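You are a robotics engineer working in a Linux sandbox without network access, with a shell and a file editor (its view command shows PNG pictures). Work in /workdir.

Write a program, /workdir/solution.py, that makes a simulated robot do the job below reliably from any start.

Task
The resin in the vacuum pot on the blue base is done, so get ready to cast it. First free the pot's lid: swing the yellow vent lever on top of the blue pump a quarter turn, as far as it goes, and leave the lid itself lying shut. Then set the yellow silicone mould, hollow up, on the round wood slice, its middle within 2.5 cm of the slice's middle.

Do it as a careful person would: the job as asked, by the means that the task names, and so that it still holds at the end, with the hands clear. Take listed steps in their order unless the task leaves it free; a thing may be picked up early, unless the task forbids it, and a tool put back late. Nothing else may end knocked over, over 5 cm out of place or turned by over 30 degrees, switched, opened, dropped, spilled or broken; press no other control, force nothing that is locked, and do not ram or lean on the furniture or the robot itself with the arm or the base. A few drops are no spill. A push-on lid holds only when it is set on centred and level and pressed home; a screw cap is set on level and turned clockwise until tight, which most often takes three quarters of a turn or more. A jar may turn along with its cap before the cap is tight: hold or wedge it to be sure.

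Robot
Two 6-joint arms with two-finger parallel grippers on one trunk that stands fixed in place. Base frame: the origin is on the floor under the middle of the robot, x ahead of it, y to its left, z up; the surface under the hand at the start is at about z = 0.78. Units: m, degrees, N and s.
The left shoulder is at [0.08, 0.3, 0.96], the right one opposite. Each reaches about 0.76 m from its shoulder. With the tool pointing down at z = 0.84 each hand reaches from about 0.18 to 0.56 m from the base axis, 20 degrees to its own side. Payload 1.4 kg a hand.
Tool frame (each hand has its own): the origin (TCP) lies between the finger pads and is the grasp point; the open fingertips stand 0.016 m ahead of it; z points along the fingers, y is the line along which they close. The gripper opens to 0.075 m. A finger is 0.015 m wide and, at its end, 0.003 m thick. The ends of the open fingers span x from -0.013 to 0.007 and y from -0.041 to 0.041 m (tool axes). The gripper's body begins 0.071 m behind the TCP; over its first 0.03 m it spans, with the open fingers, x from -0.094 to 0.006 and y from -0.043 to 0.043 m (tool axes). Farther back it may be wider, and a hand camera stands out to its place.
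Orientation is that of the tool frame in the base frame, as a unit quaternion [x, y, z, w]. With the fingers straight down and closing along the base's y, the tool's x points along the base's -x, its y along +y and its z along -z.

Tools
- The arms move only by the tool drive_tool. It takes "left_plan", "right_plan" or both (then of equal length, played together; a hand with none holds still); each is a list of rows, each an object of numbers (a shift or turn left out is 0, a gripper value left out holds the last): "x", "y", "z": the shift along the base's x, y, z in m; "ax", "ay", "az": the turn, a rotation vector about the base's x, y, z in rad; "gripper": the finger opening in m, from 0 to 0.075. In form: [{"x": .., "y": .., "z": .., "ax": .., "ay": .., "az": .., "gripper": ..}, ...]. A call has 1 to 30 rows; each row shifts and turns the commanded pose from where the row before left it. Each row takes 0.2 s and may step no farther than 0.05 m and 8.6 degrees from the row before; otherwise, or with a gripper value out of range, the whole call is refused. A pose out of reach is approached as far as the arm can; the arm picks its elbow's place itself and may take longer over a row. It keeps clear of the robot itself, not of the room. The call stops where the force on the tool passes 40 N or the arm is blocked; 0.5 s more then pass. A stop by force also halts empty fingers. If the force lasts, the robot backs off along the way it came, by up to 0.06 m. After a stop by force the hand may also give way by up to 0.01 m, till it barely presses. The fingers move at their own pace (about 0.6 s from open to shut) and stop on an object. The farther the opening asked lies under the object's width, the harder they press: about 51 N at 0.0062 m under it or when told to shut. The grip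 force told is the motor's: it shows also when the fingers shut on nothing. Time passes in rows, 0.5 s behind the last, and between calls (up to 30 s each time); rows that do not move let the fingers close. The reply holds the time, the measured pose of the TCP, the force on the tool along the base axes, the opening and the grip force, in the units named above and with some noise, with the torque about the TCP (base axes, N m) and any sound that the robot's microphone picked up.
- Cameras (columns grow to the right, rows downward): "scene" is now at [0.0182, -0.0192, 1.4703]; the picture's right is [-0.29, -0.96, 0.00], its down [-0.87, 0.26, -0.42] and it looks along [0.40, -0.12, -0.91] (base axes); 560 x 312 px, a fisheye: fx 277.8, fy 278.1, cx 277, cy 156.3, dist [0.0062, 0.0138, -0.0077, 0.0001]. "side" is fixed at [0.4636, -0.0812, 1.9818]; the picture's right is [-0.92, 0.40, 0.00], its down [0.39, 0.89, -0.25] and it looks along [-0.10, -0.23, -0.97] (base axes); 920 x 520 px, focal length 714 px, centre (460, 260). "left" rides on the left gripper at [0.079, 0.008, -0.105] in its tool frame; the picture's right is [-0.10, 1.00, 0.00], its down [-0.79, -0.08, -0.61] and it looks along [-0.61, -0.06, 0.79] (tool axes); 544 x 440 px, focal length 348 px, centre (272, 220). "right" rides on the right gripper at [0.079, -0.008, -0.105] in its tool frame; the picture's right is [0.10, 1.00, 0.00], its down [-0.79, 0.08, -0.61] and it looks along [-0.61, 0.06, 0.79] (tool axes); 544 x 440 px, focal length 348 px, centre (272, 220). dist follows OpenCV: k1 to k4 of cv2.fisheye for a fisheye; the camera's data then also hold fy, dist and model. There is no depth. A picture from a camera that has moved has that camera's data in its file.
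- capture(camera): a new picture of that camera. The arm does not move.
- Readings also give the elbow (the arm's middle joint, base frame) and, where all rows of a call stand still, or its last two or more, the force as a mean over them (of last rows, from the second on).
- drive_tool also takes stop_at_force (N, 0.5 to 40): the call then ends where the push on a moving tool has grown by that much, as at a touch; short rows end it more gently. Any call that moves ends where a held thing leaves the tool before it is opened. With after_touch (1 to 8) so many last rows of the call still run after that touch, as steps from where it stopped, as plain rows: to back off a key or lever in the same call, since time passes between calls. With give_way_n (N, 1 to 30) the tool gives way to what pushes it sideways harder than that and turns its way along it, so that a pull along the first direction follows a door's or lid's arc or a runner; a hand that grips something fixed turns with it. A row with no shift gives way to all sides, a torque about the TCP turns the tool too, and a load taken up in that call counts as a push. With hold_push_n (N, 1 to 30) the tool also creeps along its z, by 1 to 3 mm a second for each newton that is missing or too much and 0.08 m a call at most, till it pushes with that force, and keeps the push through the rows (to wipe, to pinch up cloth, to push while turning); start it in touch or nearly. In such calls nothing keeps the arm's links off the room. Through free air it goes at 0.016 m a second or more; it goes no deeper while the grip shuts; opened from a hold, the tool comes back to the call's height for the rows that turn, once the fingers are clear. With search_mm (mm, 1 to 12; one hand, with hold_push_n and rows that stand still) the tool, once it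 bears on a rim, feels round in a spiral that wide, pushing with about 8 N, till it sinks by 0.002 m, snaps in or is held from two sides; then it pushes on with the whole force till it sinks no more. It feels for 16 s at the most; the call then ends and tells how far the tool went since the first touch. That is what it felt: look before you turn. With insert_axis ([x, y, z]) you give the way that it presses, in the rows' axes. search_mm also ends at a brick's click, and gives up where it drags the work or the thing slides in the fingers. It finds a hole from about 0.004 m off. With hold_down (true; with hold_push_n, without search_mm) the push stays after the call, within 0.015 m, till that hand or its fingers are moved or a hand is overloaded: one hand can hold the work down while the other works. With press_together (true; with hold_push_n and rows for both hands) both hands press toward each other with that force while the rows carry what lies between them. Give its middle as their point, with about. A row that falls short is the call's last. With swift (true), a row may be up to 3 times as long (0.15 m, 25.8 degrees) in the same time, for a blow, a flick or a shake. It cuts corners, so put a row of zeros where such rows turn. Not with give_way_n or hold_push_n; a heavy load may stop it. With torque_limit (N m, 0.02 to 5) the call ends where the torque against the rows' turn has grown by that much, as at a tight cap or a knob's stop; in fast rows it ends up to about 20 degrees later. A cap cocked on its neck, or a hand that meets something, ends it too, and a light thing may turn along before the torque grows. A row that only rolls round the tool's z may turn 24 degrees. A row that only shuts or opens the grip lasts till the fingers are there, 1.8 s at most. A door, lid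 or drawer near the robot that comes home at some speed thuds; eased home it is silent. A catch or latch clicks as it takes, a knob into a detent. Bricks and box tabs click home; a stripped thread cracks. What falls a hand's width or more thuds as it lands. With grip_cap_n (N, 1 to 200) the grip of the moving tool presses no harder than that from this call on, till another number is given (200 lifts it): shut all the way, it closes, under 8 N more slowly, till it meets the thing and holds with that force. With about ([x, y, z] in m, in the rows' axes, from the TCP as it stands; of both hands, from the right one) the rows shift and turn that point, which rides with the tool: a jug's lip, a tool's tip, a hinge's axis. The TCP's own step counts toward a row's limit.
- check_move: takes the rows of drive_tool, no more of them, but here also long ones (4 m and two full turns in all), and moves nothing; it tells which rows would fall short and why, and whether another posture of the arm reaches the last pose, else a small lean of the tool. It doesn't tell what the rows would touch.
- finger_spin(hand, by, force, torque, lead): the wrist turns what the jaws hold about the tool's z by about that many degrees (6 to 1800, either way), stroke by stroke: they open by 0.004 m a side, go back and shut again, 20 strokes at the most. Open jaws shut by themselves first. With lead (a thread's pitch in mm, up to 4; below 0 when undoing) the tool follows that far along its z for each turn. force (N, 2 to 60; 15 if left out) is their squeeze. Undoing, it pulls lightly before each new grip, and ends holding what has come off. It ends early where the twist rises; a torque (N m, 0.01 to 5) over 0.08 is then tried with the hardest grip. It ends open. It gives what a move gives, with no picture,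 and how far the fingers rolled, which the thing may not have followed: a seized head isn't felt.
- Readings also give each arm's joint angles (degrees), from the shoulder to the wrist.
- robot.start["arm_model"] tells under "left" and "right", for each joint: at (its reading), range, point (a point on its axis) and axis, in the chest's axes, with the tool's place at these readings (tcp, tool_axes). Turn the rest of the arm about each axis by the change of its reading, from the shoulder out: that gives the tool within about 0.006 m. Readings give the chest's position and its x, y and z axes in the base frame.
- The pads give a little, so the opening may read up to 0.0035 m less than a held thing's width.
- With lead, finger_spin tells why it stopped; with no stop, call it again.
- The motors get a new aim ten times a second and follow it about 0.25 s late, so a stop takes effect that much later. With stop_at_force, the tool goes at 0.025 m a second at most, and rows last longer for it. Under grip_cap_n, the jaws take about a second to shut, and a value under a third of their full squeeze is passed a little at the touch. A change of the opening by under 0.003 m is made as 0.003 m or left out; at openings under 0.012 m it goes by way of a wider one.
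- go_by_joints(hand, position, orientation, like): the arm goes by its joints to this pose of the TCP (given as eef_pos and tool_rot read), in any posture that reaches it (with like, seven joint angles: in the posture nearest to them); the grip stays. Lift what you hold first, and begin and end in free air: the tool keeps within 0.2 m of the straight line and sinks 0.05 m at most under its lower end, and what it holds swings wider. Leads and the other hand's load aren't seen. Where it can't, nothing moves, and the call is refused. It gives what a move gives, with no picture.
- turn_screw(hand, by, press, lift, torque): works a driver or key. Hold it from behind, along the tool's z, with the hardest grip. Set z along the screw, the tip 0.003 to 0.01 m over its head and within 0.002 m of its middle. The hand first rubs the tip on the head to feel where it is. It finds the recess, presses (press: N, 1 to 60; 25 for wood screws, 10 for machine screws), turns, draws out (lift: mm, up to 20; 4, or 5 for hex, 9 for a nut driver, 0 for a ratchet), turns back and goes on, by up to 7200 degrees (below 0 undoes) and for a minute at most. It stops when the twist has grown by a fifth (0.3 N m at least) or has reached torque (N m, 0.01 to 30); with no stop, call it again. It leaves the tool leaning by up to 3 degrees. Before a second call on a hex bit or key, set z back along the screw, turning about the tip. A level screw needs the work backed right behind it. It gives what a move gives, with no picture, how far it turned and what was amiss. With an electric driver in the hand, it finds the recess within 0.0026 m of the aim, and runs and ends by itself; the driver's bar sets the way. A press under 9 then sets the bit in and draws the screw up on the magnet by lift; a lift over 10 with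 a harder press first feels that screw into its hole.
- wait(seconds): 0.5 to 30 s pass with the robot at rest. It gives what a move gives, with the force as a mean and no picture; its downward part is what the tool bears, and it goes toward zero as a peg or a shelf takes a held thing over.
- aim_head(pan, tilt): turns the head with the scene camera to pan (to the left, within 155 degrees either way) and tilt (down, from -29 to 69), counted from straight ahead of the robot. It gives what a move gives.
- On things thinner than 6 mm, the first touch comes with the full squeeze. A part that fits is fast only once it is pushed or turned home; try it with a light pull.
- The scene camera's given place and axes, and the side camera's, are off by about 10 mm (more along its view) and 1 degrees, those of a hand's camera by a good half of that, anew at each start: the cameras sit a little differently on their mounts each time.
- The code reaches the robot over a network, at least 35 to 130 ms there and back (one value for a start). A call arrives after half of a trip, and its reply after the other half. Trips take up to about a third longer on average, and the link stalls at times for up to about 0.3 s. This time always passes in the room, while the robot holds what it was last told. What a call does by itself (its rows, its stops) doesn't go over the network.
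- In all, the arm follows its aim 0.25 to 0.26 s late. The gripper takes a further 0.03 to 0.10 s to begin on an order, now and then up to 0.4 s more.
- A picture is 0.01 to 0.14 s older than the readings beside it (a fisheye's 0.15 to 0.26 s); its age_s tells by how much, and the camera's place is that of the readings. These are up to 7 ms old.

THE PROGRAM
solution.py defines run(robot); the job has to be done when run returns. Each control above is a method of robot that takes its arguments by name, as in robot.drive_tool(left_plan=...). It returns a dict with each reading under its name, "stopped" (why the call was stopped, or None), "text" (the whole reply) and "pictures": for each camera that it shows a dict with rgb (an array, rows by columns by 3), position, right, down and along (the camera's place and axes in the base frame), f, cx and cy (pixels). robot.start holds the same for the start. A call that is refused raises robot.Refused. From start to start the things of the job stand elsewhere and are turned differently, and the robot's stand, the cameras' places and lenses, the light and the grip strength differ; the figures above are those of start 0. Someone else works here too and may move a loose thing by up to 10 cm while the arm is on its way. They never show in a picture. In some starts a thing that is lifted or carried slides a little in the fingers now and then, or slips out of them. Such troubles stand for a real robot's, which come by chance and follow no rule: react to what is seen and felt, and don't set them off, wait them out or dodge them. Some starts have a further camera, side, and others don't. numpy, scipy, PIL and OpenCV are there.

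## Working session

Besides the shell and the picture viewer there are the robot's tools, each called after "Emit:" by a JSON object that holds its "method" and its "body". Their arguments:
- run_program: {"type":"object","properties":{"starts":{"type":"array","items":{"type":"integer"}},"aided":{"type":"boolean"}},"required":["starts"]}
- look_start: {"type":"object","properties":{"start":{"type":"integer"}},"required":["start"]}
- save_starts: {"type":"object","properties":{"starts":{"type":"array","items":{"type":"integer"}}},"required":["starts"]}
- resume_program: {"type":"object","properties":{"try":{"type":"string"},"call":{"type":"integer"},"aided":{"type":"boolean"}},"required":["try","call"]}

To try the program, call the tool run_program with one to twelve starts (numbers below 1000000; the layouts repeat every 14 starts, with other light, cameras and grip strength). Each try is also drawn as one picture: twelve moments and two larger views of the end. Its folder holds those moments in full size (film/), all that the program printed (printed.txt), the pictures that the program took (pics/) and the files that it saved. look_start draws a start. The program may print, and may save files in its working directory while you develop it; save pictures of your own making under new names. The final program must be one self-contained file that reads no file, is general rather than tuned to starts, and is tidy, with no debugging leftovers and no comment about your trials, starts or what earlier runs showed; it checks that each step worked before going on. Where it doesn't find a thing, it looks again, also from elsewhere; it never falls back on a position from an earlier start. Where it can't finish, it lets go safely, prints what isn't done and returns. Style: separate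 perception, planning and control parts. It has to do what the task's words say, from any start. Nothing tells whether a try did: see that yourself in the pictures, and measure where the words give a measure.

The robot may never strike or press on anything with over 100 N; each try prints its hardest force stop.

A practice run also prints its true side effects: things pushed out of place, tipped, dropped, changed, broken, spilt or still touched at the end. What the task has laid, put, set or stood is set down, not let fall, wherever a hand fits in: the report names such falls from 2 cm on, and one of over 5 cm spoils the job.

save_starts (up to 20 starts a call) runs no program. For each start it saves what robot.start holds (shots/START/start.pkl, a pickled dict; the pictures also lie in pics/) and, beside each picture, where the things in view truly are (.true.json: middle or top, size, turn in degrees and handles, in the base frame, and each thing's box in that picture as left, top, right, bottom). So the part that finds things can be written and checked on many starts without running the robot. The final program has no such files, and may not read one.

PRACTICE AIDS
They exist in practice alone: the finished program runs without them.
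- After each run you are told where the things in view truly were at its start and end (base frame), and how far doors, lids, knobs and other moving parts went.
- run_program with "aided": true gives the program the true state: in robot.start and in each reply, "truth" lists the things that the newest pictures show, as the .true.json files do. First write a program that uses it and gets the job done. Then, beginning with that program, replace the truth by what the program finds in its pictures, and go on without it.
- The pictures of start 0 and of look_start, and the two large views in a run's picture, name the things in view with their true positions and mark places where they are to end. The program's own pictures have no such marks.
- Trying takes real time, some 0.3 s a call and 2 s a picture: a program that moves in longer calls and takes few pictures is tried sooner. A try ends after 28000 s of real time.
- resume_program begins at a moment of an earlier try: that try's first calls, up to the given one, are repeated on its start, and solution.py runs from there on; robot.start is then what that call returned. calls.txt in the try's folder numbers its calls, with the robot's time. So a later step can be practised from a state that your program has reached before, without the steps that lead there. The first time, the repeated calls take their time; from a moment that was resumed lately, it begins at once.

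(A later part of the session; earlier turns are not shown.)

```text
truly, at the end (base frame, m): vent valve middle [0.733, 0.022, 0.959], turned to 90.0 degrees (shut 0.0, open 90.0); yellow silicone mould middle [0.542, 0.144, 0.802], turned -110.0 degrees; large wood slice face top [0.548, 0.14, 0.794], turned -140.0 degrees; big rusty nail middle [0.506, -0.432, 0.786], turned -97.0 degrees; rusty nail middle [0.553, -0.38, 0.785], turned -73.0 degrees; big rusty nail middle [0.484, -0.479, 0.786], turned 124.0 degrees; rusty nail middle [0.508, -0.465, 0.785], turned 34.0 degrees; rough wood slice middle [0.548, 0.14, 0.787], turned -90.0 degrees; rusty nail middle [0.532, -0.484, 0.785], turned -117.0 degrees; compass needle middle [0.544, -0.485, 0.792], turned to 0.0 degrees (shut 0.0, open 360.0); compass middle [0.546, -0.484, 0.79], turned -73.0 degrees; rusty nail middle [0.618, -0.383, 0.785], turned -45.0 degrees; kitchen scale tare button middle [0.629, -0.218, 0.799], slid to -0.0 (shut 0.0, open 0.002); dry piece of bark middle [0.631, -0.438, 0.786], turned -90.0 degrees; resin-coated bark middle [0.536, -0.632, 0.787], turned -90.0 degrees
truly, parts that move: vent valve turns from 0 (shut) to 90 (open) degrees: 0 at the start, 0 to 90 on the way, 90 at the end; compass needle turns from 0 (shut) to 360 (open) degrees: 0 at the start, 0 to 0 on the way, 0 at the end; kitchen scale tare button slides from 0 (shut) to 2 (open) mm: -0 at the start, -0 to -0 on the way, -0 at the end; vacuum pump switch turns from -14 (shut) to 14 (open) degrees: -14 at the start, -14 to -14 on the way, -14 at the end; degasser lid turns from 0 (shut) to 100 (open) degrees: -0 at the start, -0 to -0 on the way, -0 at the end; work lamp arm turns from 0 (shut) to -75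 (open) degrees: 0 at the start, 0 to 0 on the way, 0 at the end; vacuum gauge needle turns from 0 (shut) to 275 (open) degrees: -0 at the start, -0 to -0 on the way, -0 at the end; work lamp switch turns from -14 (shut) to 14 (open) degrees: 14 at the start, 14 to 14 on the way, 14 at the end
Done: the pot is vented and the mould lies on the slice.

start 51: the program ran to its end; ended at 121 s after 94 calls; force stops 0; side effects: none; picture: runs/019_start51/film.png
truly, at the start (base frame, m): vent valve middle [0.534, -0.527, 0.959], turned to 0.0 degrees (shut 0.0, open 90.0); yellow silicone mould middle [0.288, 0.034, 0.788], turned 133.0 degrees; large wood slice face top [0.4, -0.156, 0.794], turned -8.0 degrees; rusty nail middle [0.122, -0.659, 0.785], turned -118.0 degrees; rusty nail middle [0.166, -0.707, 0.785], turned -90.0 degrees; kitchen scale tare button middle [0.198, -0.506, 0.799], slid to -0.0 (shut 0.0, open 0.002); dry piece of bark middle [0.137, -0.756, 0.786], turned -135.0 degrees; kitchen scale middle [0.298, -0.525, 0.789], turned -133.0 degrees; compass middle [0.044, -0.729, 0.79], turned -118.0 degrees; wooden stirring stick middle [0.309, -0.844, 0.784], turned -49.0 degrees; foam brush middle [0.025, -0.879, 0.79], turned -166.0 degrees; resin-coated bark middle [-0.068, -0.825, 0.787], turned -135.0 degrees; vacuum pump switch middle [0.5, -0.469, 0.838], turned to -14.0 degrees (shut -14.0, open 14.0); work lamp arm middle [0.262, -0.847, 1.198], turned to 0.0 degrees (shut 0.0, open -75.0); work lamp cord middle [0.546, -0.831, 0.816]; wooden stirring stick middle [-0.121, -0.893, 0.784], turned -147.0 degrees
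truly, at the end (base frame, m): vent valve middle [0.534, -0.503, 0.959], turned to 90.0 degrees (shut 0.0, open 90.0); yellow silicone mould middle [0.399, -0.159, 0.802], turned 133.0 degrees; large wood slice face top [0.4, -0.156, 0.794], turned -8.0 degrees; kitchen scale tare button middle [0.198, -0.506, 0.799], slid to -0.0 (shut 0.0, open 0.002); rusty nail middle [0.122, -0.659, 0.785], turned -118.0 degrees; kitchen scale middle [0.298, -0.525, 0.789], turned -133.0 degrees; rusty nail middle [0.166, -0.707, 0.785], turned -90.0 degrees; rusty nail middle [0.031, -0.688, 0.785], turned -11.0 degrees; dry piece of bark middle [0.137, -0.756, 0.786], turned -135.0 degrees; compass needle middle [0.042, -0.728, 0.792], turned to 0.0 degrees (shut 0.0, open 360.0); big rusty nail middle [0.003, -0.681, 0.786], turned 79.0 degrees; compass middle [0.044, -0.729, 0.79], turned -118.0 degrees; rusty nail middle [0.034, -0.719, 0.785], turned -162.0 degrees; work lamp arm middle [0.262, -0.847, 1.198], turned to 0.0 degrees (shut 0.0, open -75.0); wooden stirring stick middle [0.309, -0.844, 0.784], turned -49.0 degrees; vacuum pump switch middle [0.5, -0.469, 0.838], turned to -14.0 degrees (shut -14.0, open 14.0)
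truly, parts that move: vent valve turns from 0 (shut) to 90 (open) degrees: 0 at the start, 0 to 90 on the way, 90 at the end; kitchen scale tare button slides from 0 (shut) to 2 (open) mm: -0 at the start, -0 to -0 on the way, -0 at the end; vacuum pump switch turns from -14 (shut) to 14 (open) degrees: -14 at the start, -14 to -14 on the way, -14 at the end; work lamp arm turns from 0 (shut) to -75 (open) degrees: 0 at the start, 0 to 0 on the way, 0 at the end; degasser lid turns from 0 (shut) to 100 (open) degrees: -0 at the start, -0 to -0 on the way, -0 at the end; work lamp switch turns from -14 (shut) to 14 (open) degrees: 14 at the start, 14 to 14 on the way, 14 at the end; vacuum gauge needle turns from 0 (shut) to 275 (open) degrees: -0 at the start, -0 to -0 on the way, -0 at the end; compass needle turns from 0 (shut) to 360 (open) degrees: 0 at the start, 0 to 0 on the way, 0 at the end
Done: the pot is vented and the mould lies on the slice.

start 52: the program ran to its end; ended at 183 s after 152 calls; force stops 0; side effects: slice was pushed out of place; picture: runs/019_start52/film.png
truly, at the start (base frame, m): vent valve middle [0.75, 0.055, 0.959], turned to 0.0 degrees (shut 0.0, open 90.0); yellow silicone mould middle [0.231, 0.275, 0.788], turned -137.0 degrees; large wood slice face top [0.394, 0.23, 0.794], turned -148.0 degrees; rough wood slice middle [0.394, 0.23, 0.787], turned -98.0 degrees; big rusty nail middle [0.506, -0.382, 0.786], turned -97.0 degrees; rusty nail middle [0.553, -0.33, 0.785], turned -73.0 degrees; big rusty nail middle [0.484, -0.429, 0.786], turned 124.0 degrees; rusty nail middle [0.508, -0.415, 0.785], turned 34.0 degrees; rusty nail middle [0.618, -0.333, 0.785], turned -45.0 degrees; kitchen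 scale tare button middle [0.441, -0.073, 0.799], slid to -0.0 (shut 0.0, open 0.002); dry piece of bark middle [0.631, -0.388, 0.786], turned -90.0 degrees; resin-wet nail middle [0.52, -0.579, 0.792], turned -90.0 degrees; resin-wet nail middle [0.515, -0.581, 0.792], turned 91.0 degrees; kitchen scale middle [0.525, -0.015, 0.789], turned -88.0 degrees; resin-wet nail middle [0.525, -0.584, 0.792], turned 91.0 degrees; resin-coated bark middle [0.536, -0.582, 0.787], turned -90.0 degrees
truly, at the end (base frame, m): vent valve middle [0.733, 0.072, 0.959], turned to 90.0 degrees (shut 0.0, open 90.0); yellow silicone mould middle [0.472, 0.119, 0.802], turned 138.0 degrees; large wood slice face top [0.47, 0.118, 0.794], turned 173.0 degrees; rough wood slice middle [0.47, 0.118, 0.787], turned -137.0 degrees; big rusty nail middle [0.506, -0.382, 0.786], turned -97.0 degrees; big rusty nail middle [0.484, -0.429, 0.786], turned 124.0 degrees; rusty nail middle [0.508, -0.415, 0.785], turned 34.0 degrees; rusty nail middle [0.553, -0.33, 0.785], turned -73.0 degrees; kitchen scale tare button middle [0.441, -0.073, 0.799], slid to -0.0 (shut 0.0, open 0.002); rusty nail middle [0.532, -0.434, 0.785], turned -117.0 degrees; compass needle middle [0.544, -0.435, 0.792], turned to 0.0 degrees (shut 0.0, open 360.0); compass middle [0.546, -0.434, 0.79], turned -73.0 degrees; rusty nail middle [0.618, -0.333, 0.785], turned -45.0 degrees; dry piece of bark middle [0.631, -0.388, 0.786], turned -90.0 degrees; resin-wet nail middle [0.52, -0.579, 0.792], turned -90.0 degrees; resin-wet nail middle [0.515, -0.581, 0.792], turned 91.0 degrees
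truly, parts that move: vent valve turns from 0 (shut) to 90 (open) degrees: 0 at the start, 0 to 90 on the way, 90 at the end; kitchen scale tare button slides from 0 (shut) to 2 (open) mm: -0 at the start, -0 to -0 on the way, -0 at the end; vacuum pump switch turns from -14 (shut) to 14 (open) degrees: -14 at the start, -14 to -14 on the way, -14 at the end; degasser lid turns from 0 (shut) to 100 (open) degrees: -0 at the start, -0 to -0 on the way, -0 at the end; work lamp arm turns from 0 (shut) to -75 (open) degrees: 0 at the start, 0 to 0 on the way, 0 at the end; vacuum gauge needle turns from 0 (shut) to 275 (open) degrees: -0 at the start, -0 to -0 on the way, -0 at the end; work lamp switch turns from -14 (shut) to 14 (open) degrees: 14 at the start, 14 to 14 on the way, 14 at the end; compass needle turns from 0 (shut) to 360 (open) degrees: 0 at the start, 0 to 0 on the way, 0 at the end
Setback: the fingers do not get round the mould.
Done: the pot is vented and the mould lies on the slice.

start 53: the program ran to its end; ended at 197 s after 112 calls; force stops 0; side effects: none; picture: runs/019_start53/film.png
truly, at the start (base frame, m): vent valve middle [0.534, -0.598, 0.959], turned to 0.0 degrees (shut 0.0, open 90.0); yellow silicone mould middle [0.235, -0.183, 0.788], turned 152.0 degrees; large wood slice face top [0.359, -0.261, 0.794], turned -130.0 degrees; kitchen scale tare button middle [0.196, -0.575, 0.799], slid to -0.0 (shut 0.0, open 0.002); kitchen scale middle [0.296, -0.593, 0.789], turned -133.0 degrees; rusty nail middle [0.166, -0.778, 0.785], turned -90.0 degrees; big rusty nail middle [0.052, -0.733, 0.786], turned -142.0 degrees; dry piece of bark middle [0.137, -0.827, 0.786], turned -135.0 degrees;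 rusty nail middle [0.031, -0.759, 0.785], turned -11.0 degrees; compass middle [0.044, -0.799, 0.79], turned -118.0 degrees; big rusty nail middle [0.003, -0.752, 0.786], turned 79.0 degrees; foam brush middle [0.025, -0.95, 0.79], turned -166.0 degrees; resin-coated bark middle [-0.068, -0.896, 0.787], turned -135.0 degrees; rough wood slice middle [0.359, -0.261, 0.787], turned -80.0 degrees; small piece of bark middle [0.166, -1.05, 0.787], turned -155.0 degrees; work lamp arm middle [0.262, -0.917, 1.198], turned to 0.0 degrees (shut 0.0, open -75.0)
truly, at the end (base frame, m): vent valve middle [0.534, -0.573, 0.959], turned to 90.0 degrees (shut 0.0, open 90.0); yellow silicone mould middle [0.235, -0.183, 0.788], turned 152.0 degrees; large wood slice face top [0.359, -0.261, 0.794], turned -130.0 degrees; kitchen scale tare button middle [0.196, -0.575, 0.799], slid to -0.0 (shut 0.0, open 0.002); kitchen scale middle [0.296, -0.593, 0.789], turned -133.0 degrees; rusty nail middle [0.122, -0.73, 0.785], turned -118.0 degrees; big rusty nail middle [0.052, -0.733, 0.786], turned -142.0 degrees; rusty nail middle [0.166, -0.778, 0.785], turned -90.0 degrees; rusty nail middle [0.031, -0.759, 0.785], turned -11.0 degrees; big rusty nail middle [0.003, -0.752, 0.786], turned 79.0 degrees; rusty nail middle [0.034, -0.789, 0.785], turned -162.0 degrees; compass needle middle [0.042, -0.798, 0.792], turned to 0.0 degrees (shut 0.0, open 360.0); compass middle [0.044, -0.799, 0.79], turned -118.0 degrees; dry piece of bark middle [0.137, -0.827, 0.786], turned -135.0 degrees; work lamp arm middle [0.262, -0.917, 1.198], turned to 0.0 degrees (shut 0.0, open -75.0); rough wood slice middle [0.359, -0.261, 0.787], turned -80.0 degrees
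truly, parts that move: vent valve turns from 0 (shut) to 90 (open) degrees: 0 at the start, 0 to 90 on the way, 90 at the end; kitchen scale tare button slides from 0 (shut) to 2 (open) mm: -0 at the start, -0 to -0 on the way, -0 at the end; work lamp arm turns from 0 (shut) to -75 (open) degrees: 0 at the start, 0 to 0 on the way, 0 at the end; degasser lid turns from 0 (shut) to 100 (open) degrees: -0 at the start, -0 to -0 on the way, -0 at the end; work lamp switch turns from -14 (shut) to 14 (open) degrees: 14 at the start, 14 to 14 on the way, 14 at the end; vacuum gauge needle turns from 0 (shut) to 275 (open) degrees: -0 at the start, -0 to -0 on the way, -0 at the end; compass needle turns from 0 (shut) to 360 (open) degrees: 0 at the start, 0 to 0 on the way, 0 at the end
Setback: the mould lies where this hand cannot take it.
Setback: the mould lies where this hand cannot take it.
Setback: the mould lies where this hand cannot take it.
Setback: the mould lies where this hand cannot take it.
Setback: the mould lies where this hand cannot take it.
Setback: the mould lies where this hand cannot take it.
Setback: the mould lies where this hand cannot take it.
Not done: the pot is vented, but the mould is not seen to lie centred on the slice.

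start 54: the program ran to its end; ended at 138 s after 112 calls; force stops 0; side effects: none; picture: runs/019_start54/film.png
truly, at the start (base frame, m): vent valve middle [0.75, 0.055, 0.959], turned to 0.0 degrees (shut 0.0, open 90.0); yellow silicone mould middle [0.302, 0.163, 0.788], turned 162.0 degrees; large wood slice face top [0.415, 0.19, 0.794], turned -140.0 degrees; rough wood slice middle [0.415, 0.19, 0.787], turned -90.0 degrees; big rusty nail middle [0.506, -0.382, 0.786], turned -97.0 degrees; big rusty nail middle [0.484, -0.429, 0.786], turned 124.0 degrees; rusty nail middle [0.553, -0.33, 0.785], turned -73.0 degrees; rusty nail middle [0.508, -0.415, 0.785], turned 34.0 degrees; kitchen scale tare button middle [0.496, -0.168, 0.799], slid to -0.0 (shut 0.0, open 0.002); rusty nail middle [0.532, -0.434, 0.785], turned -117.0 degrees; rusty nail middle [0.618, -0.333, 0.785], turned -45.0 degrees; dry piece of bark middle [0.631, -0.388, 0.786], turned -90.0 degrees; kitchen scale middle [0.58, -0.11, 0.789], turned -88.0 degrees; resin-coated bark middle [0.536, -0.582, 0.787], turned -90.0 degrees; foam brush middle [0.639, -0.554, 0.79], turned -121.0 degrees; vacuum pump switch middle [0.685, 0.072, 0.838], turned to -14.0 degrees (shut -14.0, open 14.0)
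truly, at the end (base frame, m): vent valve middle [0.733, 0.072, 0.959], turned to 90.0 degrees (shut 0.0, open 90.0); yellow silicone mould middle [0.415, 0.189, 0.802], turned 162.0 degrees; large wood slice face top [0.415, 0.19, 0.794], turned -140.0 degrees; rough wood slice middle [0.415, 0.19, 0.787], turned -90.0 degrees; big rusty nail middle [0.506, -0.382, 0.786], turned -97.0 degrees; kitchen scale tare button middle [0.496, -0.168, 0.799], slid to -0.0 (shut 0.0, open 0.002); big rusty nail middle [0.484, -0.429, 0.786], turned 124.0 degrees; rusty nail middle [0.508, -0.415, 0.785], turned 34.0 degrees; rusty nail middle [0.553, -0.33, 0.785], turned -73.0 degrees; rusty nail middle [0.532, -0.434, 0.785], turned -117.0 degrees; compass needle middle [0.544, -0.435, 0.792], turned to 0.0 degrees (shut 0.0, open 360.0); compass middle [0.546, -0.434, 0.79], turned -73.0 degrees; rusty nail middle [0.618, -0.333, 0.785], turned -45.0 degrees; kitchen scale middle [0.58, -0.11, 0.789], turned -88.0 degrees; dry piece of bark middle [0.631, -0.388, 0.786], turned -90.0 degrees; resin-wet nail middle [0.52, -0.579, 0.792], turned -90.0 degrees
truly, parts that move: vent valve turns from 0 (shut) to 90 (open) degrees: 0 at the start, 0 to 90 on the way, 90 at the end; kitchen scale tare button slides from 0 (shut) to 2 (open) mm: -0 at the start, -0 to -0 on the way, -0 at the end; vacuum pump switch turns from -14 (shut) to 14 (open) degrees: -14 at the start, -14 to -14 on the way, -14 at the end; degasser lid turns from 0 (shut) to 100 (open) degrees: -0 at the start, -0 to -0 on the way, -0 at the end; work lamp arm turns from 0 (shut) to -75 (open) degrees: 0 at the start, 0 to 0 on the way, 0 at the end; vacuum gauge needle turns from 0 (shut) to 275 (open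) degrees: -0 at the start, -0 to -0 on the way, -0 at the end; work lamp switch turns from -14 (shut) to 14 (open) degrees: 14 at the start, 14 to 14 on the way, 14 at the end; compass needle turns from 0 (shut) to 360 (open) degrees: 0 at the start, 0 to 0 on the way, 0 at the end
Done: the pot is vented and the mould lies on the slice.

start 55: the program ran to its end; ended at 108 s after 84 calls; force stops 0; side effects: none; picture: runs/019_start55/film.png
truly, at the start (base frame, m): vent valve middle [0.605, -0.527, 0.959], turned to 0.0 degrees (shut 0.0, open 90.0); yellow silicone mould middle [0.475, -0.044, 0.788], turned 99.0 degrees; large wood slice face top [0.356, -0.121, 0.794], turned 108.0 degrees; rusty nail middle [0.193, -0.659, 0.785], turned -118.0 degrees; big rusty nail middle [0.123, -0.663, 0.786], turned -142.0 degrees; rusty nail middle [0.237, -0.707, 0.785], turned -90.0 degrees; compass middle [0.115, -0.729, 0.79], turned -118.0 degrees; kitchen scale tare button middle [0.252, -0.49, 0.799], slid to -0.0 (shut 0.0, open 0.002); big rusty nail middle [0.074, -0.681, 0.786], turned 79.0 degrees; dry piece of bark middle [0.207, -0.756, 0.786], turned -135.0 degrees; kitchen scale middle [0.353, -0.508, 0.789], turned -133.0 degrees; foam brush middle [0.096, -0.879, 0.79], turned -166.0 degrees; resin-wet nail middle [-0.006, -0.812, 0.792], turned -135.0 degrees; resin-wet nail middle [-0.011, -0.811, 0.792], turned 46.0 degrees; resin-coated bark middle [0.003, -0.825, 0.787], turned -135.0 degrees; resin-wet nail middle [-0.007, -0.82, 0.792], turned 46.0 degrees
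truly, at the end (base frame, m): vent valve middle [0.605, -0.503, 0.959], turned to 90.0 degrees (shut 0.0, open 90.0); yellow silicone mould middle [0.356, -0.123, 0.802], turned 99.0 degrees; large wood slice face top [0.356, -0.121, 0.794], turned 108.0 degrees; kitchen scale tare button middle [0.252, -0.49, 0.799], slid to -0.0 (shut 0.0, open 0.002); rusty nail middle [0.193, -0.659, 0.785], turned -118.0 degrees; big rusty nail middle [0.123, -0.663, 0.786], turned -142.0 degrees; rusty nail middle [0.102, -0.688, 0.785], turned -11.0 degrees; big rusty nail middle [0.074, -0.681, 0.786], turned 79.0 degrees; rusty nail middle [0.237, -0.707, 0.785], turned -90.0 degrees; compass needle middle [0.113, -0.728, 0.792], turned to 0.0 degrees (shut 0.0, open 360.0); rusty nail middle [0.105, -0.719, 0.785], turned -162.0 degrees; compass middle [0.115, -0.729, 0.79], turned -118.0 degrees; kitchen scale middle [0.353, -0.508, 0.789], turned -133.0 degrees; dry piece of bark middle [0.207, -0.756, 0.786], turned -135.0 degrees; resin-wet nail middle [-0.006, -0.812, 0.792], turned -135.0 degrees; resin-wet nail middle [-0.011, -0.811, 0.792], turned 46.0 degrees
truly, parts that move: vent valve turns from 0 (shut) to 90 (open) degrees: 0 at the start, 0 to 90 on the way, 90 at the end; kitchen scale tare button slides from 0 (shut) to 2 (open) mm: -0 at the start, -0 to -0 on the way, -0 at the end; vacuum pump switch turns from -14 (shut) to 14 (open) degrees: -14 at the start, -14 to -14 on the way, -14 at the end; degasser lid turns from 0 (shut) to 100 (open) degrees: -0 at the start, -0 to -0 on the way, -0 at the end; work lamp arm turns from 0 (shut) to -75 (open) degrees: 0 at the start, 0 to 0 on the way, 0 at the end; work lamp switch turns from -14 (shut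) to 14 (open) degrees: 14 at the start, 14 to 14 on the way, 14 at the end; compass needle turns from 0 (shut) to 360 (open) degrees: 0 at the start, 0 to 0 on the way, 0 at the end
Done: the pot is vented and the mould lies on the slice.
```

```bash
cd /workdir && python dev/rs.py runs/019_* | cut -c1-900; echo; sed -n '/plan_pick/,$p' runs/019_start52/log.txt | cut -c1-220 | head -120
```

```text
019_start44 F17 dz-2..-0 dxy3 P p0 p1 p0 p0 p89 m s PICK 28 85 m m m G0.0546 m s m s G0.075 m s
019_start45 F17 dz-10..4 dxy5 P p0 p0 p0 p0 p89 m s PICK 337 110 m m m G0.0546 m s m s- G0.0745 m s
019_start46 F13 dz-1..12 dxy4 P p0 p0 p0 p0 p0 p89 m s PICK 344 75 m m m G0.0546 m s m s G0.075 m s
019_start47 F17 dz-1..-0 dxy3 P p0 p0 p0 p0 p0 p89 m s PICK 288 85 m m m m G0.0544 m s- m s m s G0.0745 m s
019_start48 F17 dz-3..-2 dxy4 P p0 p0 p0 p0 p89 m s PICK 9 105 m m m G0.0544 m s m s G0.075 m s
019_start49 F38 dz-3..-3 dxy4 P p0 p0 p0 p0 p88 m s PICK 322 110 m m m m m m m <[99] STOP stopped in row 1 (right hand): the force on the tool passed its limit at 41 N (the readings are from after the stop); th> <[102] PRINT Setback: the right arm was stopped: stopped in row 1 (right hand): the force on the tool passed its limit at 41 N (the> m s PICK 322 110 m m m m m m <[138] STOP stopped in row 1 (right hand): the force on the tool passed its limit at 43 N (the readings are from after the stop); t> <[141] PRINT Setback: the right arm was stopped: stopped in row 1 (right hand): the force on the tool passed its limit at 43 N (the> m s PICK 322 110 m m m m m m m <[180] STOP stopped in row 1 (right hand): the force on the tool passed its limit at 44 N (the readings are from after the stop); t> <[183] PRINT Setback: the right arm was stopped: stopped in row 1 (right hand): the force on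 the
019_start50 F15 dz3..5 dxy4 P p0 p0 p0 p0 p89 m s PICK 334 70 m m m G0.0542 m s m s G0.075 m s
019_start51 F12 dz-1..1 dxy4 P p0 p1 p0 p0 p89 m s PICK 40 85 m m m G0.0546 m s m s G0.0746 m s
019_start52 F33 dz2..5 dxy5 P p0 p1 p1 p0 p89 m s PICK 305 120 m m m m m m m m m m <[104] TEXT ["left hand out of reach, approached as far as the arm can: row 3 (row 3: the arm would meet the robot's body; short by> <[105] PRINT Setback: the fingers do not get round the mould.> m s PICK 317 115 m m m G0.0546 m s m s m s G0.0748 m s
019_start53 F13 dz-3..-1 dxy5 P p0 p0 p1 p0 p0 p90 m s PICK 61 90 m <[64] PRINT Setback: the mould lies where this hand cannot take it.> m s PICK 62 90 m <[72] PRINT Setback: the mould lies where this hand cannot take it.> m s PICK 60 90 m <[80] PRINT Setback: the mould lies where this hand cannot take it.> m s PICK 61 90 m <[88] PRINT Setback: the mould lies where this hand cannot take it.> m s PICK 61 90 m <[96] PRINT Setback: the mould lies where this hand cannot take it.> m s PICK 61 90 m <[104] PRINT Setback: the mould lies where this hand cannot take it.> m s PICK 61 90 m <[112] PRINT Setback: the mould lies where this hand cannot take it.> <[112] PRINT Not done: the pot is vented, but the mould is not seen to lie centred on the slice.>
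019_start54 F17 dz-5..1 dxy8 P p0 p0 p0 p0 p89 m s PICK 68 85 m m m G0.0544 m s m s G0.0751 m s
019_start55 F13 dz2..3 dxy4 P p0 p1 p0 p0 p89 m s PICK 5 75 m m m G0.0542 m s m s G0.075 m s

[60] plan_pick left ; Aim [237.  271.3 792.9] 305 120
[61]     J left q [ 27.2  17.7 119.1  69.8 102.7 -23.6] e [-0.1 -0.4 -0.3  0.1 -0.6  0.5] slack 204 miss [-0.5  2.5 -1.2] bias [0. 0. 0.] lev 90.0
[63] look left tip [232.6 275.7 870.2] q0.76 t=81.8 lever 90.0 mould [0.231, 0.275, 0.788] -137.0 tilt 0
[63] find_mould [230.7 267.4 775.4] yaw 131.6 up [-0.6  1.5]
[63]   tip in mould [ 4.2 -6.2 96.1]
[63] shows_hollow True
[64]     J left q [ 26.8  28.  121.4  58.2 100.9 -19.7] e [ 0.3 -0.9  0.1  0.2  0.2 -0.5] slack 211 miss [-0.8  0.2 -3.1] bias [0. 0. 0.] lev 90.0
[65]     J left q [ 26.7  28.6 121.4  57.6 100.9 -19.7] e [ 0.2 -0.9  0.   0.3  0.2 -0.5] slack 211 miss [-1.4 -0.   0.3] bias [ 0.   0.  -3.2] lev 90.0
[65]   settled miss [-1.7  0.3  0.2] bias [ 0.   0.  -3.2] F [-0.7 -0.3  2.1] lever 90.0
[67] look left tip [232.5 268.3 807.1] q0.76 t=86.1 lever 90.0 mould [0.231, 0.275, 0.788] -137.0 tilt 0
[67] find_mould [225.7 268.7 774.1] yaw 132.6 up [-0.7  1.3]
[67]   tip in mould [-4.  -4.5 33.9]
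[68]     J left q [ 26.7  28.6 122.   57.3 100.4 -18.9] e [ 0.2 -0.6 -0.2  0.3  0.2 -0.7] slack 214 miss [-1.4 -0.3  0.8] bias [ 0.   0.  -3.2] lev 90.0
[68]   settled miss [-1.8  0.2  0.8] bias [ 0.   0.  -3.2] F [-0.6 -0.6  1.2] lever 90.0
[70] look left tip [228.2 268.1 805.4] q0.76 t=88.3 lever 90.0 mould [0.231, 0.275, 0.788] -137.0 tilt 0
[70] find_mould [225.4 268.9 774.6] yaw 132.8 up [-0.1  1.7]
[70]   tip in mould [-1.5 -0.9 31.8]
[71]     J left q [ 26.6  33.  122.8  52.2 100.4 -18.2] e [ 0.2 -2.  -0.2  1.8  0.2  0. ] slack 217 miss [-1.   0.3 -6.7] bias [ 0.   0.  -3.2] lev 90.0
[72]     J left q [ 26.9  33.7 122.2  52.8 100.8 -17.4] e [ 0.5 -2.6 -0.8  3.8  0.6  0.8] slack 217 miss [-1.1  0.6 -6.7] bias [  0.    0.  -10.1] lev 90.0
[73]     J left q [ 26.9  33.7 122.2  52.8 100.9 -17.4] e [ 0.5 -2.8 -0.8  4.   0.7  0.8] slack 217 miss [-1.   0.4 -6.5] bias [  0.    0.  -11.2] lev 90.0
[73]   settled miss [-1.1  0.5 -7.1] bias [  0.    0.  -11.2] F [-3.7 -1.  12.7] lever 90.0
[75] look left tip [227.8 268.4 780.7] q0.76 t=93.9 lever 90.0 mould [0.231, 0.275, 0.788] -137.0 tilt 0
[75] find_mould [223.9 269.2 773. ] yaw 133.0 up [-0.1  1.6]
[75]   tip in mould [-1.7 -2.2  8.8]
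[76]     J left q [ 27.   33.8 122.3  52.6 101.1 -17.2] e [ 0.5 -2.9 -1.   4.2  1.   0.7] slack 218 miss [-2.8 -0.3 -7.5] bias [  0.    0.  -11.2] lev 90.0
[77]     J left q [ 27.4  34.1 122.4  52.  101.8 -16.3] e [ 0.6 -3.9 -1.5  5.5  1.9  1.4] slack 221 miss [-3.5 -0.2 -5.1] bias [ -2.9   0.  -19.2] lev 90.0
[78]     J left q [ 27.8  33.6 123.5  50.5 102.3 -15.5] e [ 0.6 -3.9 -1.6  4.6  2.6  1.7] slack 225 miss [-2.8 -0.4 -2. ] bias [ -7.9   0.  -19.2] lev 90.0
[78]   settled miss [-2.9 -0.2 -4.1] bias [ -7.9   0.  -19.2] F [-0.2 -2.7 19.3] lever 90.0
[80] look left tip [228.2 268.8 775.9] q0.76 t=97.8 lever 90.0 mould [0.231, 0.275, 0.788] -137.0 tilt 0
[80] find_mould [222.9 268.1 771.9] yaw 132.8 up [-0.3  1.5]
[80]   tip in mould [-1.4 -4.2  5.1]
[81]     J left q [ 28.   33.6 123.7  50.2 102.7 -15.1] e [ 0.3 -4.  -1.5  4.5  3.1  2. ] slack 225 miss [-4.3 -1.7 -2.1] bias [ -7.9   0.  -19.2] lev 90.0
[82]     J left q [ 28.3  33.7 124.   50.  102.8 -14.9] e [-0.1 -4.5 -1.9  5.5  3.5  1.6] slack 228 miss [-2.8 -1.9 -1.1] bias [-12.1  -1.6 -23.8] lev 90.0
[83]     J left q [ 29.   34.3 123.6  50.4 103.4 -13.7] e [-0.6 -4.7 -2.3  6.4  4.7  1.7] slack 228 miss [-2.3 -0.7 -0.6] bias [-14.8  -6.6 -27.2] lev 90.0
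[84]     J left q [ 29.2  34.4 123.5  50.5 103.5 -13.4] e [-0.5 -4.5 -2.6  6.6  4.8  1.9] slack 229 miss [-2.2 -0.6 -0.5] bias [-15.9  -6.6 -27.2] lev 90.0
[84]   settled miss [-2.1 -0.4 -3.8] bias [-15.9  -6.6 -27.2] F [ 5.1 -0.5 24.4] lever 90.0
[86] look left tip [226.3 267.4 774.7] q0.76 t=102.4 lever 90.0 mould [0.231, 0.275, 0.788] -137.0 tilt 0
[86] find_mould [221.  266.5 770.1] yaw 132.3 up [0.  1.7]
[86]   tip in mould [-1.3 -4.3  5.6]
[87]     J left q [ 29.6  34.5 123.4  50.5 103.9 -13.1] e [-0.8 -4.6 -3.   7.1  5.4  2. ] slack 230 miss [-4.3 -1.6 -1.8] bias [-15.9  -6.6 -27.2] lev 90.0
[88]     J left q [ 30.2  34.6 123.5  50.4 104.2 -13. ] e [-0.6 -4.7 -3.8  8.1  5.9  1.7] slack 233 miss [-4.1 -1.2 -1.6] bias [-20.1  -6.6 -30. ] lev 90.0
[89]     J left q [ 30.8  34.5 123.7  50.2 104.4 -13.5] e [-0.5 -4.5 -4.4  8.3  6.3  0.8] slack 236 miss [-3.6 -1.  -1.6] bias [-23.9  -6.6 -30. ] lev 90.0
[89]   settled miss [-4.3  0.1 -5.4] bias [-23.9  -6.6 -30. ] F [12.8 -2.6 26.3] lever 90.0
[91] look left tip [226.5 265.5 774.5] q0.76 t=106.4 lever 90.0 mould [0.231, 0.275, 0.788] -137.0 tilt 0
[91] find_mould [220.4 265.5 769.5] yaw 131.9 up [0.1 1.7]
[91]   tip in mould [-2.5 -4.3  6.1]
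[92]     J left q [ 30.9  34.5 123.7  50.1 104.5 -13.6] e [-0.8 -4.6 -4.5  8.4  6.4  0.7] slack 236 miss [-4.4 -1.9 -2.2] bias [-23.9  -6.6 -30. ] lev 90.0
[93]     J left q [ 31.8  34.2 124.1  49.7 104.9 -14.3] e [-0.5 -4.5 -5.2  8.6  7.1 -0.5] slack 240 miss [-3.8 -1.4 -2.3] bias [-28.9  -6.6 -30. ] lev 90.0
[94]     J left q [ 32.1  34.1 124.3  49.5 105.1 -14.6] e [-0.3 -4.5 -5.2  8.5  7.3 -0.9] slack 241 miss [-3.6 -1.4 -2.3] bias [-30.   -6.6 -30. ] lev 90.0
[94]   settled miss [-5.2  0.8 -6.3] bias [-30.   -6.6 -30. ] F [16.2 -5.4 26.6] lever 90.0
[96] look left tip [226.9 263.6 774.7] q0.76 t=110.3 lever 90.0 mould [0.231, 0.275, 0.788] -137.0 tilt 0
[96] find_mould [219.4 265.3 769.1] yaw 132.3 up [-0.3  1.9]
[96]   tip in mould [-4.7 -4.3  6.5]
[97]     J left q [ 32.5  34.  124.5  49.3 105.2 -15.1] e [ 0.1 -4.6 -5.1  8.4  7.6 -1.7] slack 242 miss [-4.5 -1.8 -2.5] bias [-30.   -6.6 -30. ] lev 90.0
[97]   settled miss [-6.6  1.  -6.3] bias [-30.   -6.6 -30. ] F [18.  -7.1 27. ] lever 90.0
[99] look left tip [227.1 263.2 774.4] q0.76 t=112.4 lever 90.0 mould [0.231, 0.275, 0.788] -137.0 tilt 0
[99] find_mould [219.6 265.3 769.2] yaw 132.7 up [-0.5  2.2]
[99]   tip in mould [-5.1 -4.   6.2]
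[100]     J left q [ 32.5  33.9 124.5  49.2 105.2 -15.1] e [ 0.3 -4.7 -5.   8.2  7.7 -1.9] slack 241 miss [-4.1 -2.1 -2.3] bias [-30.   -6.6 -30. ] lev 90.0
[100]   settled miss [-6.4  0.9 -6.1] bias [-30.   -6.6 -30. ] F [15.9 -4.9 27.2] lever 90.0
[102] look left tip [227.2 263.4 774.4] q0.76 t=114.5 lever 90.0 mould [0.231, 0.275, 0.788] -137.0 tilt 0
[102] find_mould [219.7 265.5 769.2] yaw 132.5 up [-0.4  2.1]
[102]   tip in mould [-5.2 -4.   6.2]
[103]     J left q [ 32.4  33.9 124.6  49.2 105.3 -15.3] e [ 0.2 -4.7 -5.   8.3  7.7 -2. ] slack 242 miss [-4.4 -2.1 -2.3] bias [-30.   -6.6 -30. ] lev 90.0
[103]   settled miss [-6.6  0.8 -6.1] bias [-30.   -6.6 -30. ] F [16.1 -6.6 27.3] lever 90.0
[104] TEXT ["left hand out of reach, approached as far as the arm can: row 3 (row 3: the arm would meet the robot's body; short by 0.005 m and 0.0 degrees)"]
[104]     J left q [ 32.4  31.9 126.   48.4 105.2 -15.4] e [ 0.2  5.6 -3.1 -5.3  7.6 -2.1] slack 240 miss [-3.5 -2.8 55.1] bias [-30.   -6.6 -30. ] lev 90.0
[105]     J left q [  0.  -11.9 118.3  49.   90.3  -0.2] e [ 0.5 -0.4  9.4 -8.5  0.3 -0.2] slack 168 miss [ 3.   1.5 40.4] bias [0. 0. 0.] lev 90.0
[105] PRINT Setback: the fingers do not get round the mould.
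[108] find_mould [223.3 279.2 775.8] yaw 137.0 up [0.1 0.1]
[108] find_slice [391.8 218.5 782.3] yaw 1.6 up [-0.1 -0.1]
[108] plan_pick left ; Aim [228.4 271.7 793.7] 317 115
[109]     J left q [ 22.4  19.1 124.7  58.6  98.  -18.4] e [-0.1  5.   3.4 -9.6 -0.5  0.2] slack 211 miss [-4.   3.3 39.6] bias [0. 0. 0.] lev 90.0
[111] look left tip [226.7 273.4 829.6] q0.96 t=128.4 lever 90.0 mould [0.224, 0.274, 0.788] -132.0 tilt 0
[111] find_mould [221.9 267.6 776.2] yaw 137.0 up [-0.6  1.9]
[111]   tip in mould [ 0.5 -6.6 54.3]
[111] shows_hollow True
[112]     J left q [ 24.6  29.  127.1  47.7  98.5 -16.9] e [ 0.4  5.6  1.3 -6.9  0.7  0.3] slack 227 miss [-0.9 -0.4 31.4] bias [0. 0. 0.] lev 90.0
[113]     J left q [ 24.5  28.8 127.   48.3  98.3 -16.9] e [ 0.3  7.4  1.9 -9.   0.5  0.3] slack 225 miss [ 0.2 -0.7 29.2] bias [ 0.  0. 12.] lev 90.0
[114]     J left q [ 24.4  26.6 127.   50.9  98.  -16.9] e [ 0.2  7.   2.8 -9.2  0.2  0.3] slack 221 miss [ 2.9 -1.2 17.4] bias [ 0.  0. 24.] lev 90.0
[115]     J left q [ 24.3  26.  126.1  52.1  98.  -17. ] e [ 0.3  6.8  3.1 -9.5  0.1  0.4] slack 217 miss [-0.5  0.  12.9] bias [ 2.9  0.  30. ] lev 90.0
[115]   settled miss [-0.5  0.  12.9] bias [ 2.9  0.  30. ] F [-0.3  0.1 -2.2] lever 90.0
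[117] look left tip [223.1 268.2 795.3] q0.96 t=134.7 lever 90.0 mould [0.224, 0.274, 0.788] -132.0 tilt 0
[117] find_mould [219.  268.3 775.6] yaw 137.6 up [-0.3  1.3]
[117]   tip in mould [-1.7 -2.4 20.6]
[118]     J left q [ 24.8  29.5 126.2  48.   98.4 -16.2] e [ 0.8  5.3  0.5 -6.   0.7  0.6] slack 227 miss [-5.5  1.2 -1.5] bias [ 2.9  0.  30. ] lev 90.0
[119]     J left q [ 25.1  29.2 126.7  47.5  98.7 -16.1] e [ 0.8  5.6 -0.7 -5.5  1.1  0.5] slack 233 miss [-5.2  0.7 -0.8] bias [-2.9  1.5 27.9] lev 90.0
[120]     J left q [ 25.5  29.3 127.1  47.   99.1 -15.7] e [ 1.   5.2 -1.  -4.7  1.6  0.7] slack 236 miss [-3.7  0.5  0.8] bias [-5.1  1.5 22.9] lev 90.0
[120]   settled miss [-4.2  1.  -0.4] bias [-5.1  1.5 22.9] F [ 4.7 -5.7 15.2] lever 90.0
[122] look left tip [224.4 266.6 775.2] q0.96 t=140.0 lever 90.0 mould [0.224, 0.274, 0.788] -132.0 tilt 0
[122] find_mould [216.1 268.1 773.5] yaw 137.9 up [-0.3  1.7]
[122]   tip in mould [-5.5 -4.4  2.5]
[124]   grip (0.0,) 0.0546 F [ 4.3 -4.8 13.4]
[125]     J left q [ 25.2  27.1 128.2  48.2  97.7 -15.9] e [  0.7   7.8   1.9 -10.1   0.2   0.5] slack 229 miss [ 2.8  1.2 21.9] bias [-5.1  1.5 22.9] lev 90.0
[126]     J left q [ 25.2  25.7 128.2  49.8  97.7 -15.9] e [  0.7   7.5   2.4 -10.2   0.2   0.5] slack 227 miss [ 4.   0.7 14.4] bias [-5.1  1.5 30. ] lev 90.0
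[127]     J left q [ 24.9  25.7 127.6  50.2  97.8 -16. ] e [  0.8   6.9   2.7 -10.    0.2   0.7] slack 224 miss [ 1.1  0.8 13.4] bias [-1.4  1.5 30. ] lev 90.0
[127]   settled miss [ 1.   0.9 13. ] bias [-1.4  1.5 30. ] F [-0.7 -0.4 -0.8] lever 90.0
[129]     J left q [ 32.5  36.2 106.   47.9 113.3 -67.4] e [-0.   4.4  2.7 -6.2 -0.1  0.6] slack 149 miss [ 6.4 -4.   6. ] bias [-1.4  1.5 30. ] lev 90.0
[130]     J left q [ 32.5  37.3 103.9  48.3 113.3 -67.5] e [-0.1  4.1  3.  -6.8 -0.1  0.4] slack 142 miss [-1.6  0.5  6.7] bias [ 5. -3. 30.] lev 90.0
[130]   settled miss [-1.6  0.1  6.8] bias [ 5. -3. 30.] F [-3.7  2.8  2.1] lever 90.0
[132] look left tip [394.3 217.2 797.1] q0.96 t=156.3 lever 90.0 mould [0.403, 0.23, 0.803] 170.0 tilt 5
[132] find_mould [393.8 224.  793.2] yaw 81.1 up [-0.1  1.4]
[132]   tip in mould [-5.  -1.6  4.7]
[132] find_slice [445.1 163.  784.6] yaw -0.8 up [-1.8  2. ]
[133]     J left q [ 36.6  41.3  94.3  46.7 114.2 -84.9] e [-0.4  3.9  3.3 -7.  -0.7  0.1] slack 113 miss [-3.2  1.6 10.2] bias [ 5. -3. 30.] lev 90.0
[134]     J left q [ 37.   41.3  94.2  46.7 114.2 -84.9] e [-0.3  4.4  2.3 -6.8 -0.7 -0.2] slack 115 miss [-2.8  3.3  9.9] bias [ 1.8 -3.  30. ] lev 90.0
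[135]     J left q [ 37.2  40.8  95.8  45.3 114.7 -84.8] e [-0.1  5.1  1.9 -7.4 -0.2 -0.2] slack 121 miss [-0.7  2.1 11.9] bias [-3.2  0.3 30. ] lev 90.0
[136]     J left q [ 37.1  40.5  96.4  44.8 114.8 -84.9] e [ 0.   5.1  2.1 -7.6 -0.1 -0. ] slack 122 miss [-0.1  0.7 12.5] bias [-3.2  2.5 30. ] lev 90.0
[136]   settled miss [-0.1  0.8 12.2] bias [-3.2  2.5 30. ] F [ 3.7 -3.5 -0.9] lever 90.0
[138] look left tip [442.8 156.  801.6] q0.96 t=162.7 lever 90.0 mould [0.453, 0.168, 0.805] 150.0 tilt 5
[138] find_mould [444.5 162.8 796.8] yaw 59.9 up [0.8 1.6]
[138]   tip in mould [-5.1 -2.   5.5]
[138] find_slice [464.6 116.5 784.8] yaw -0.3 up [-0.6  1.4]
[139]     J left q [ 40.5  42.9  90.2  45.9 114.7 -91.7] e [-0.   3.8  2.9 -6.8 -0.3  0.4] slack 103 miss [ 3.6 -1.9  9. ] bias [-3.2  2.5 30. ] lev 90.0
[140]     J left q [ 40.2  43.1  89.9  45.8 114.7 -92.1] e [-0.   3.5  3.5 -7.1 -0.3  0.3] slack 100 miss [ 0.9 -2.3  8.7] bias [ 0.3  2.5 30. ] lev 90.0
[141]     J left q [ 40.6  43.9  88.5  46.7 114.7 -92. ] e [-0.1  3.6  3.4 -7.  -0.3 -0.1] slack 97 miss [0.1 1.7 8.9] bias [ 0.3 -2.5 30. ] lev 90.0
[141]   settled miss [0.1 1.7 8.9] bias [ 0.3 -2.5 30. ] F [-3.1  4.7 -0.1] lever 90.0
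[143] look left tip [461.6 108.6 808.3] q0.96 t=167.2 lever 90.0 mould [0.473, 0.121, 0.81] 140.0 tilt 6
[143] find_mould [464.5 115.5 803.7] yaw 49.7 up [0.6 1.3]
[143]   tip in mould [-5.4 -2.3  5.3]
```

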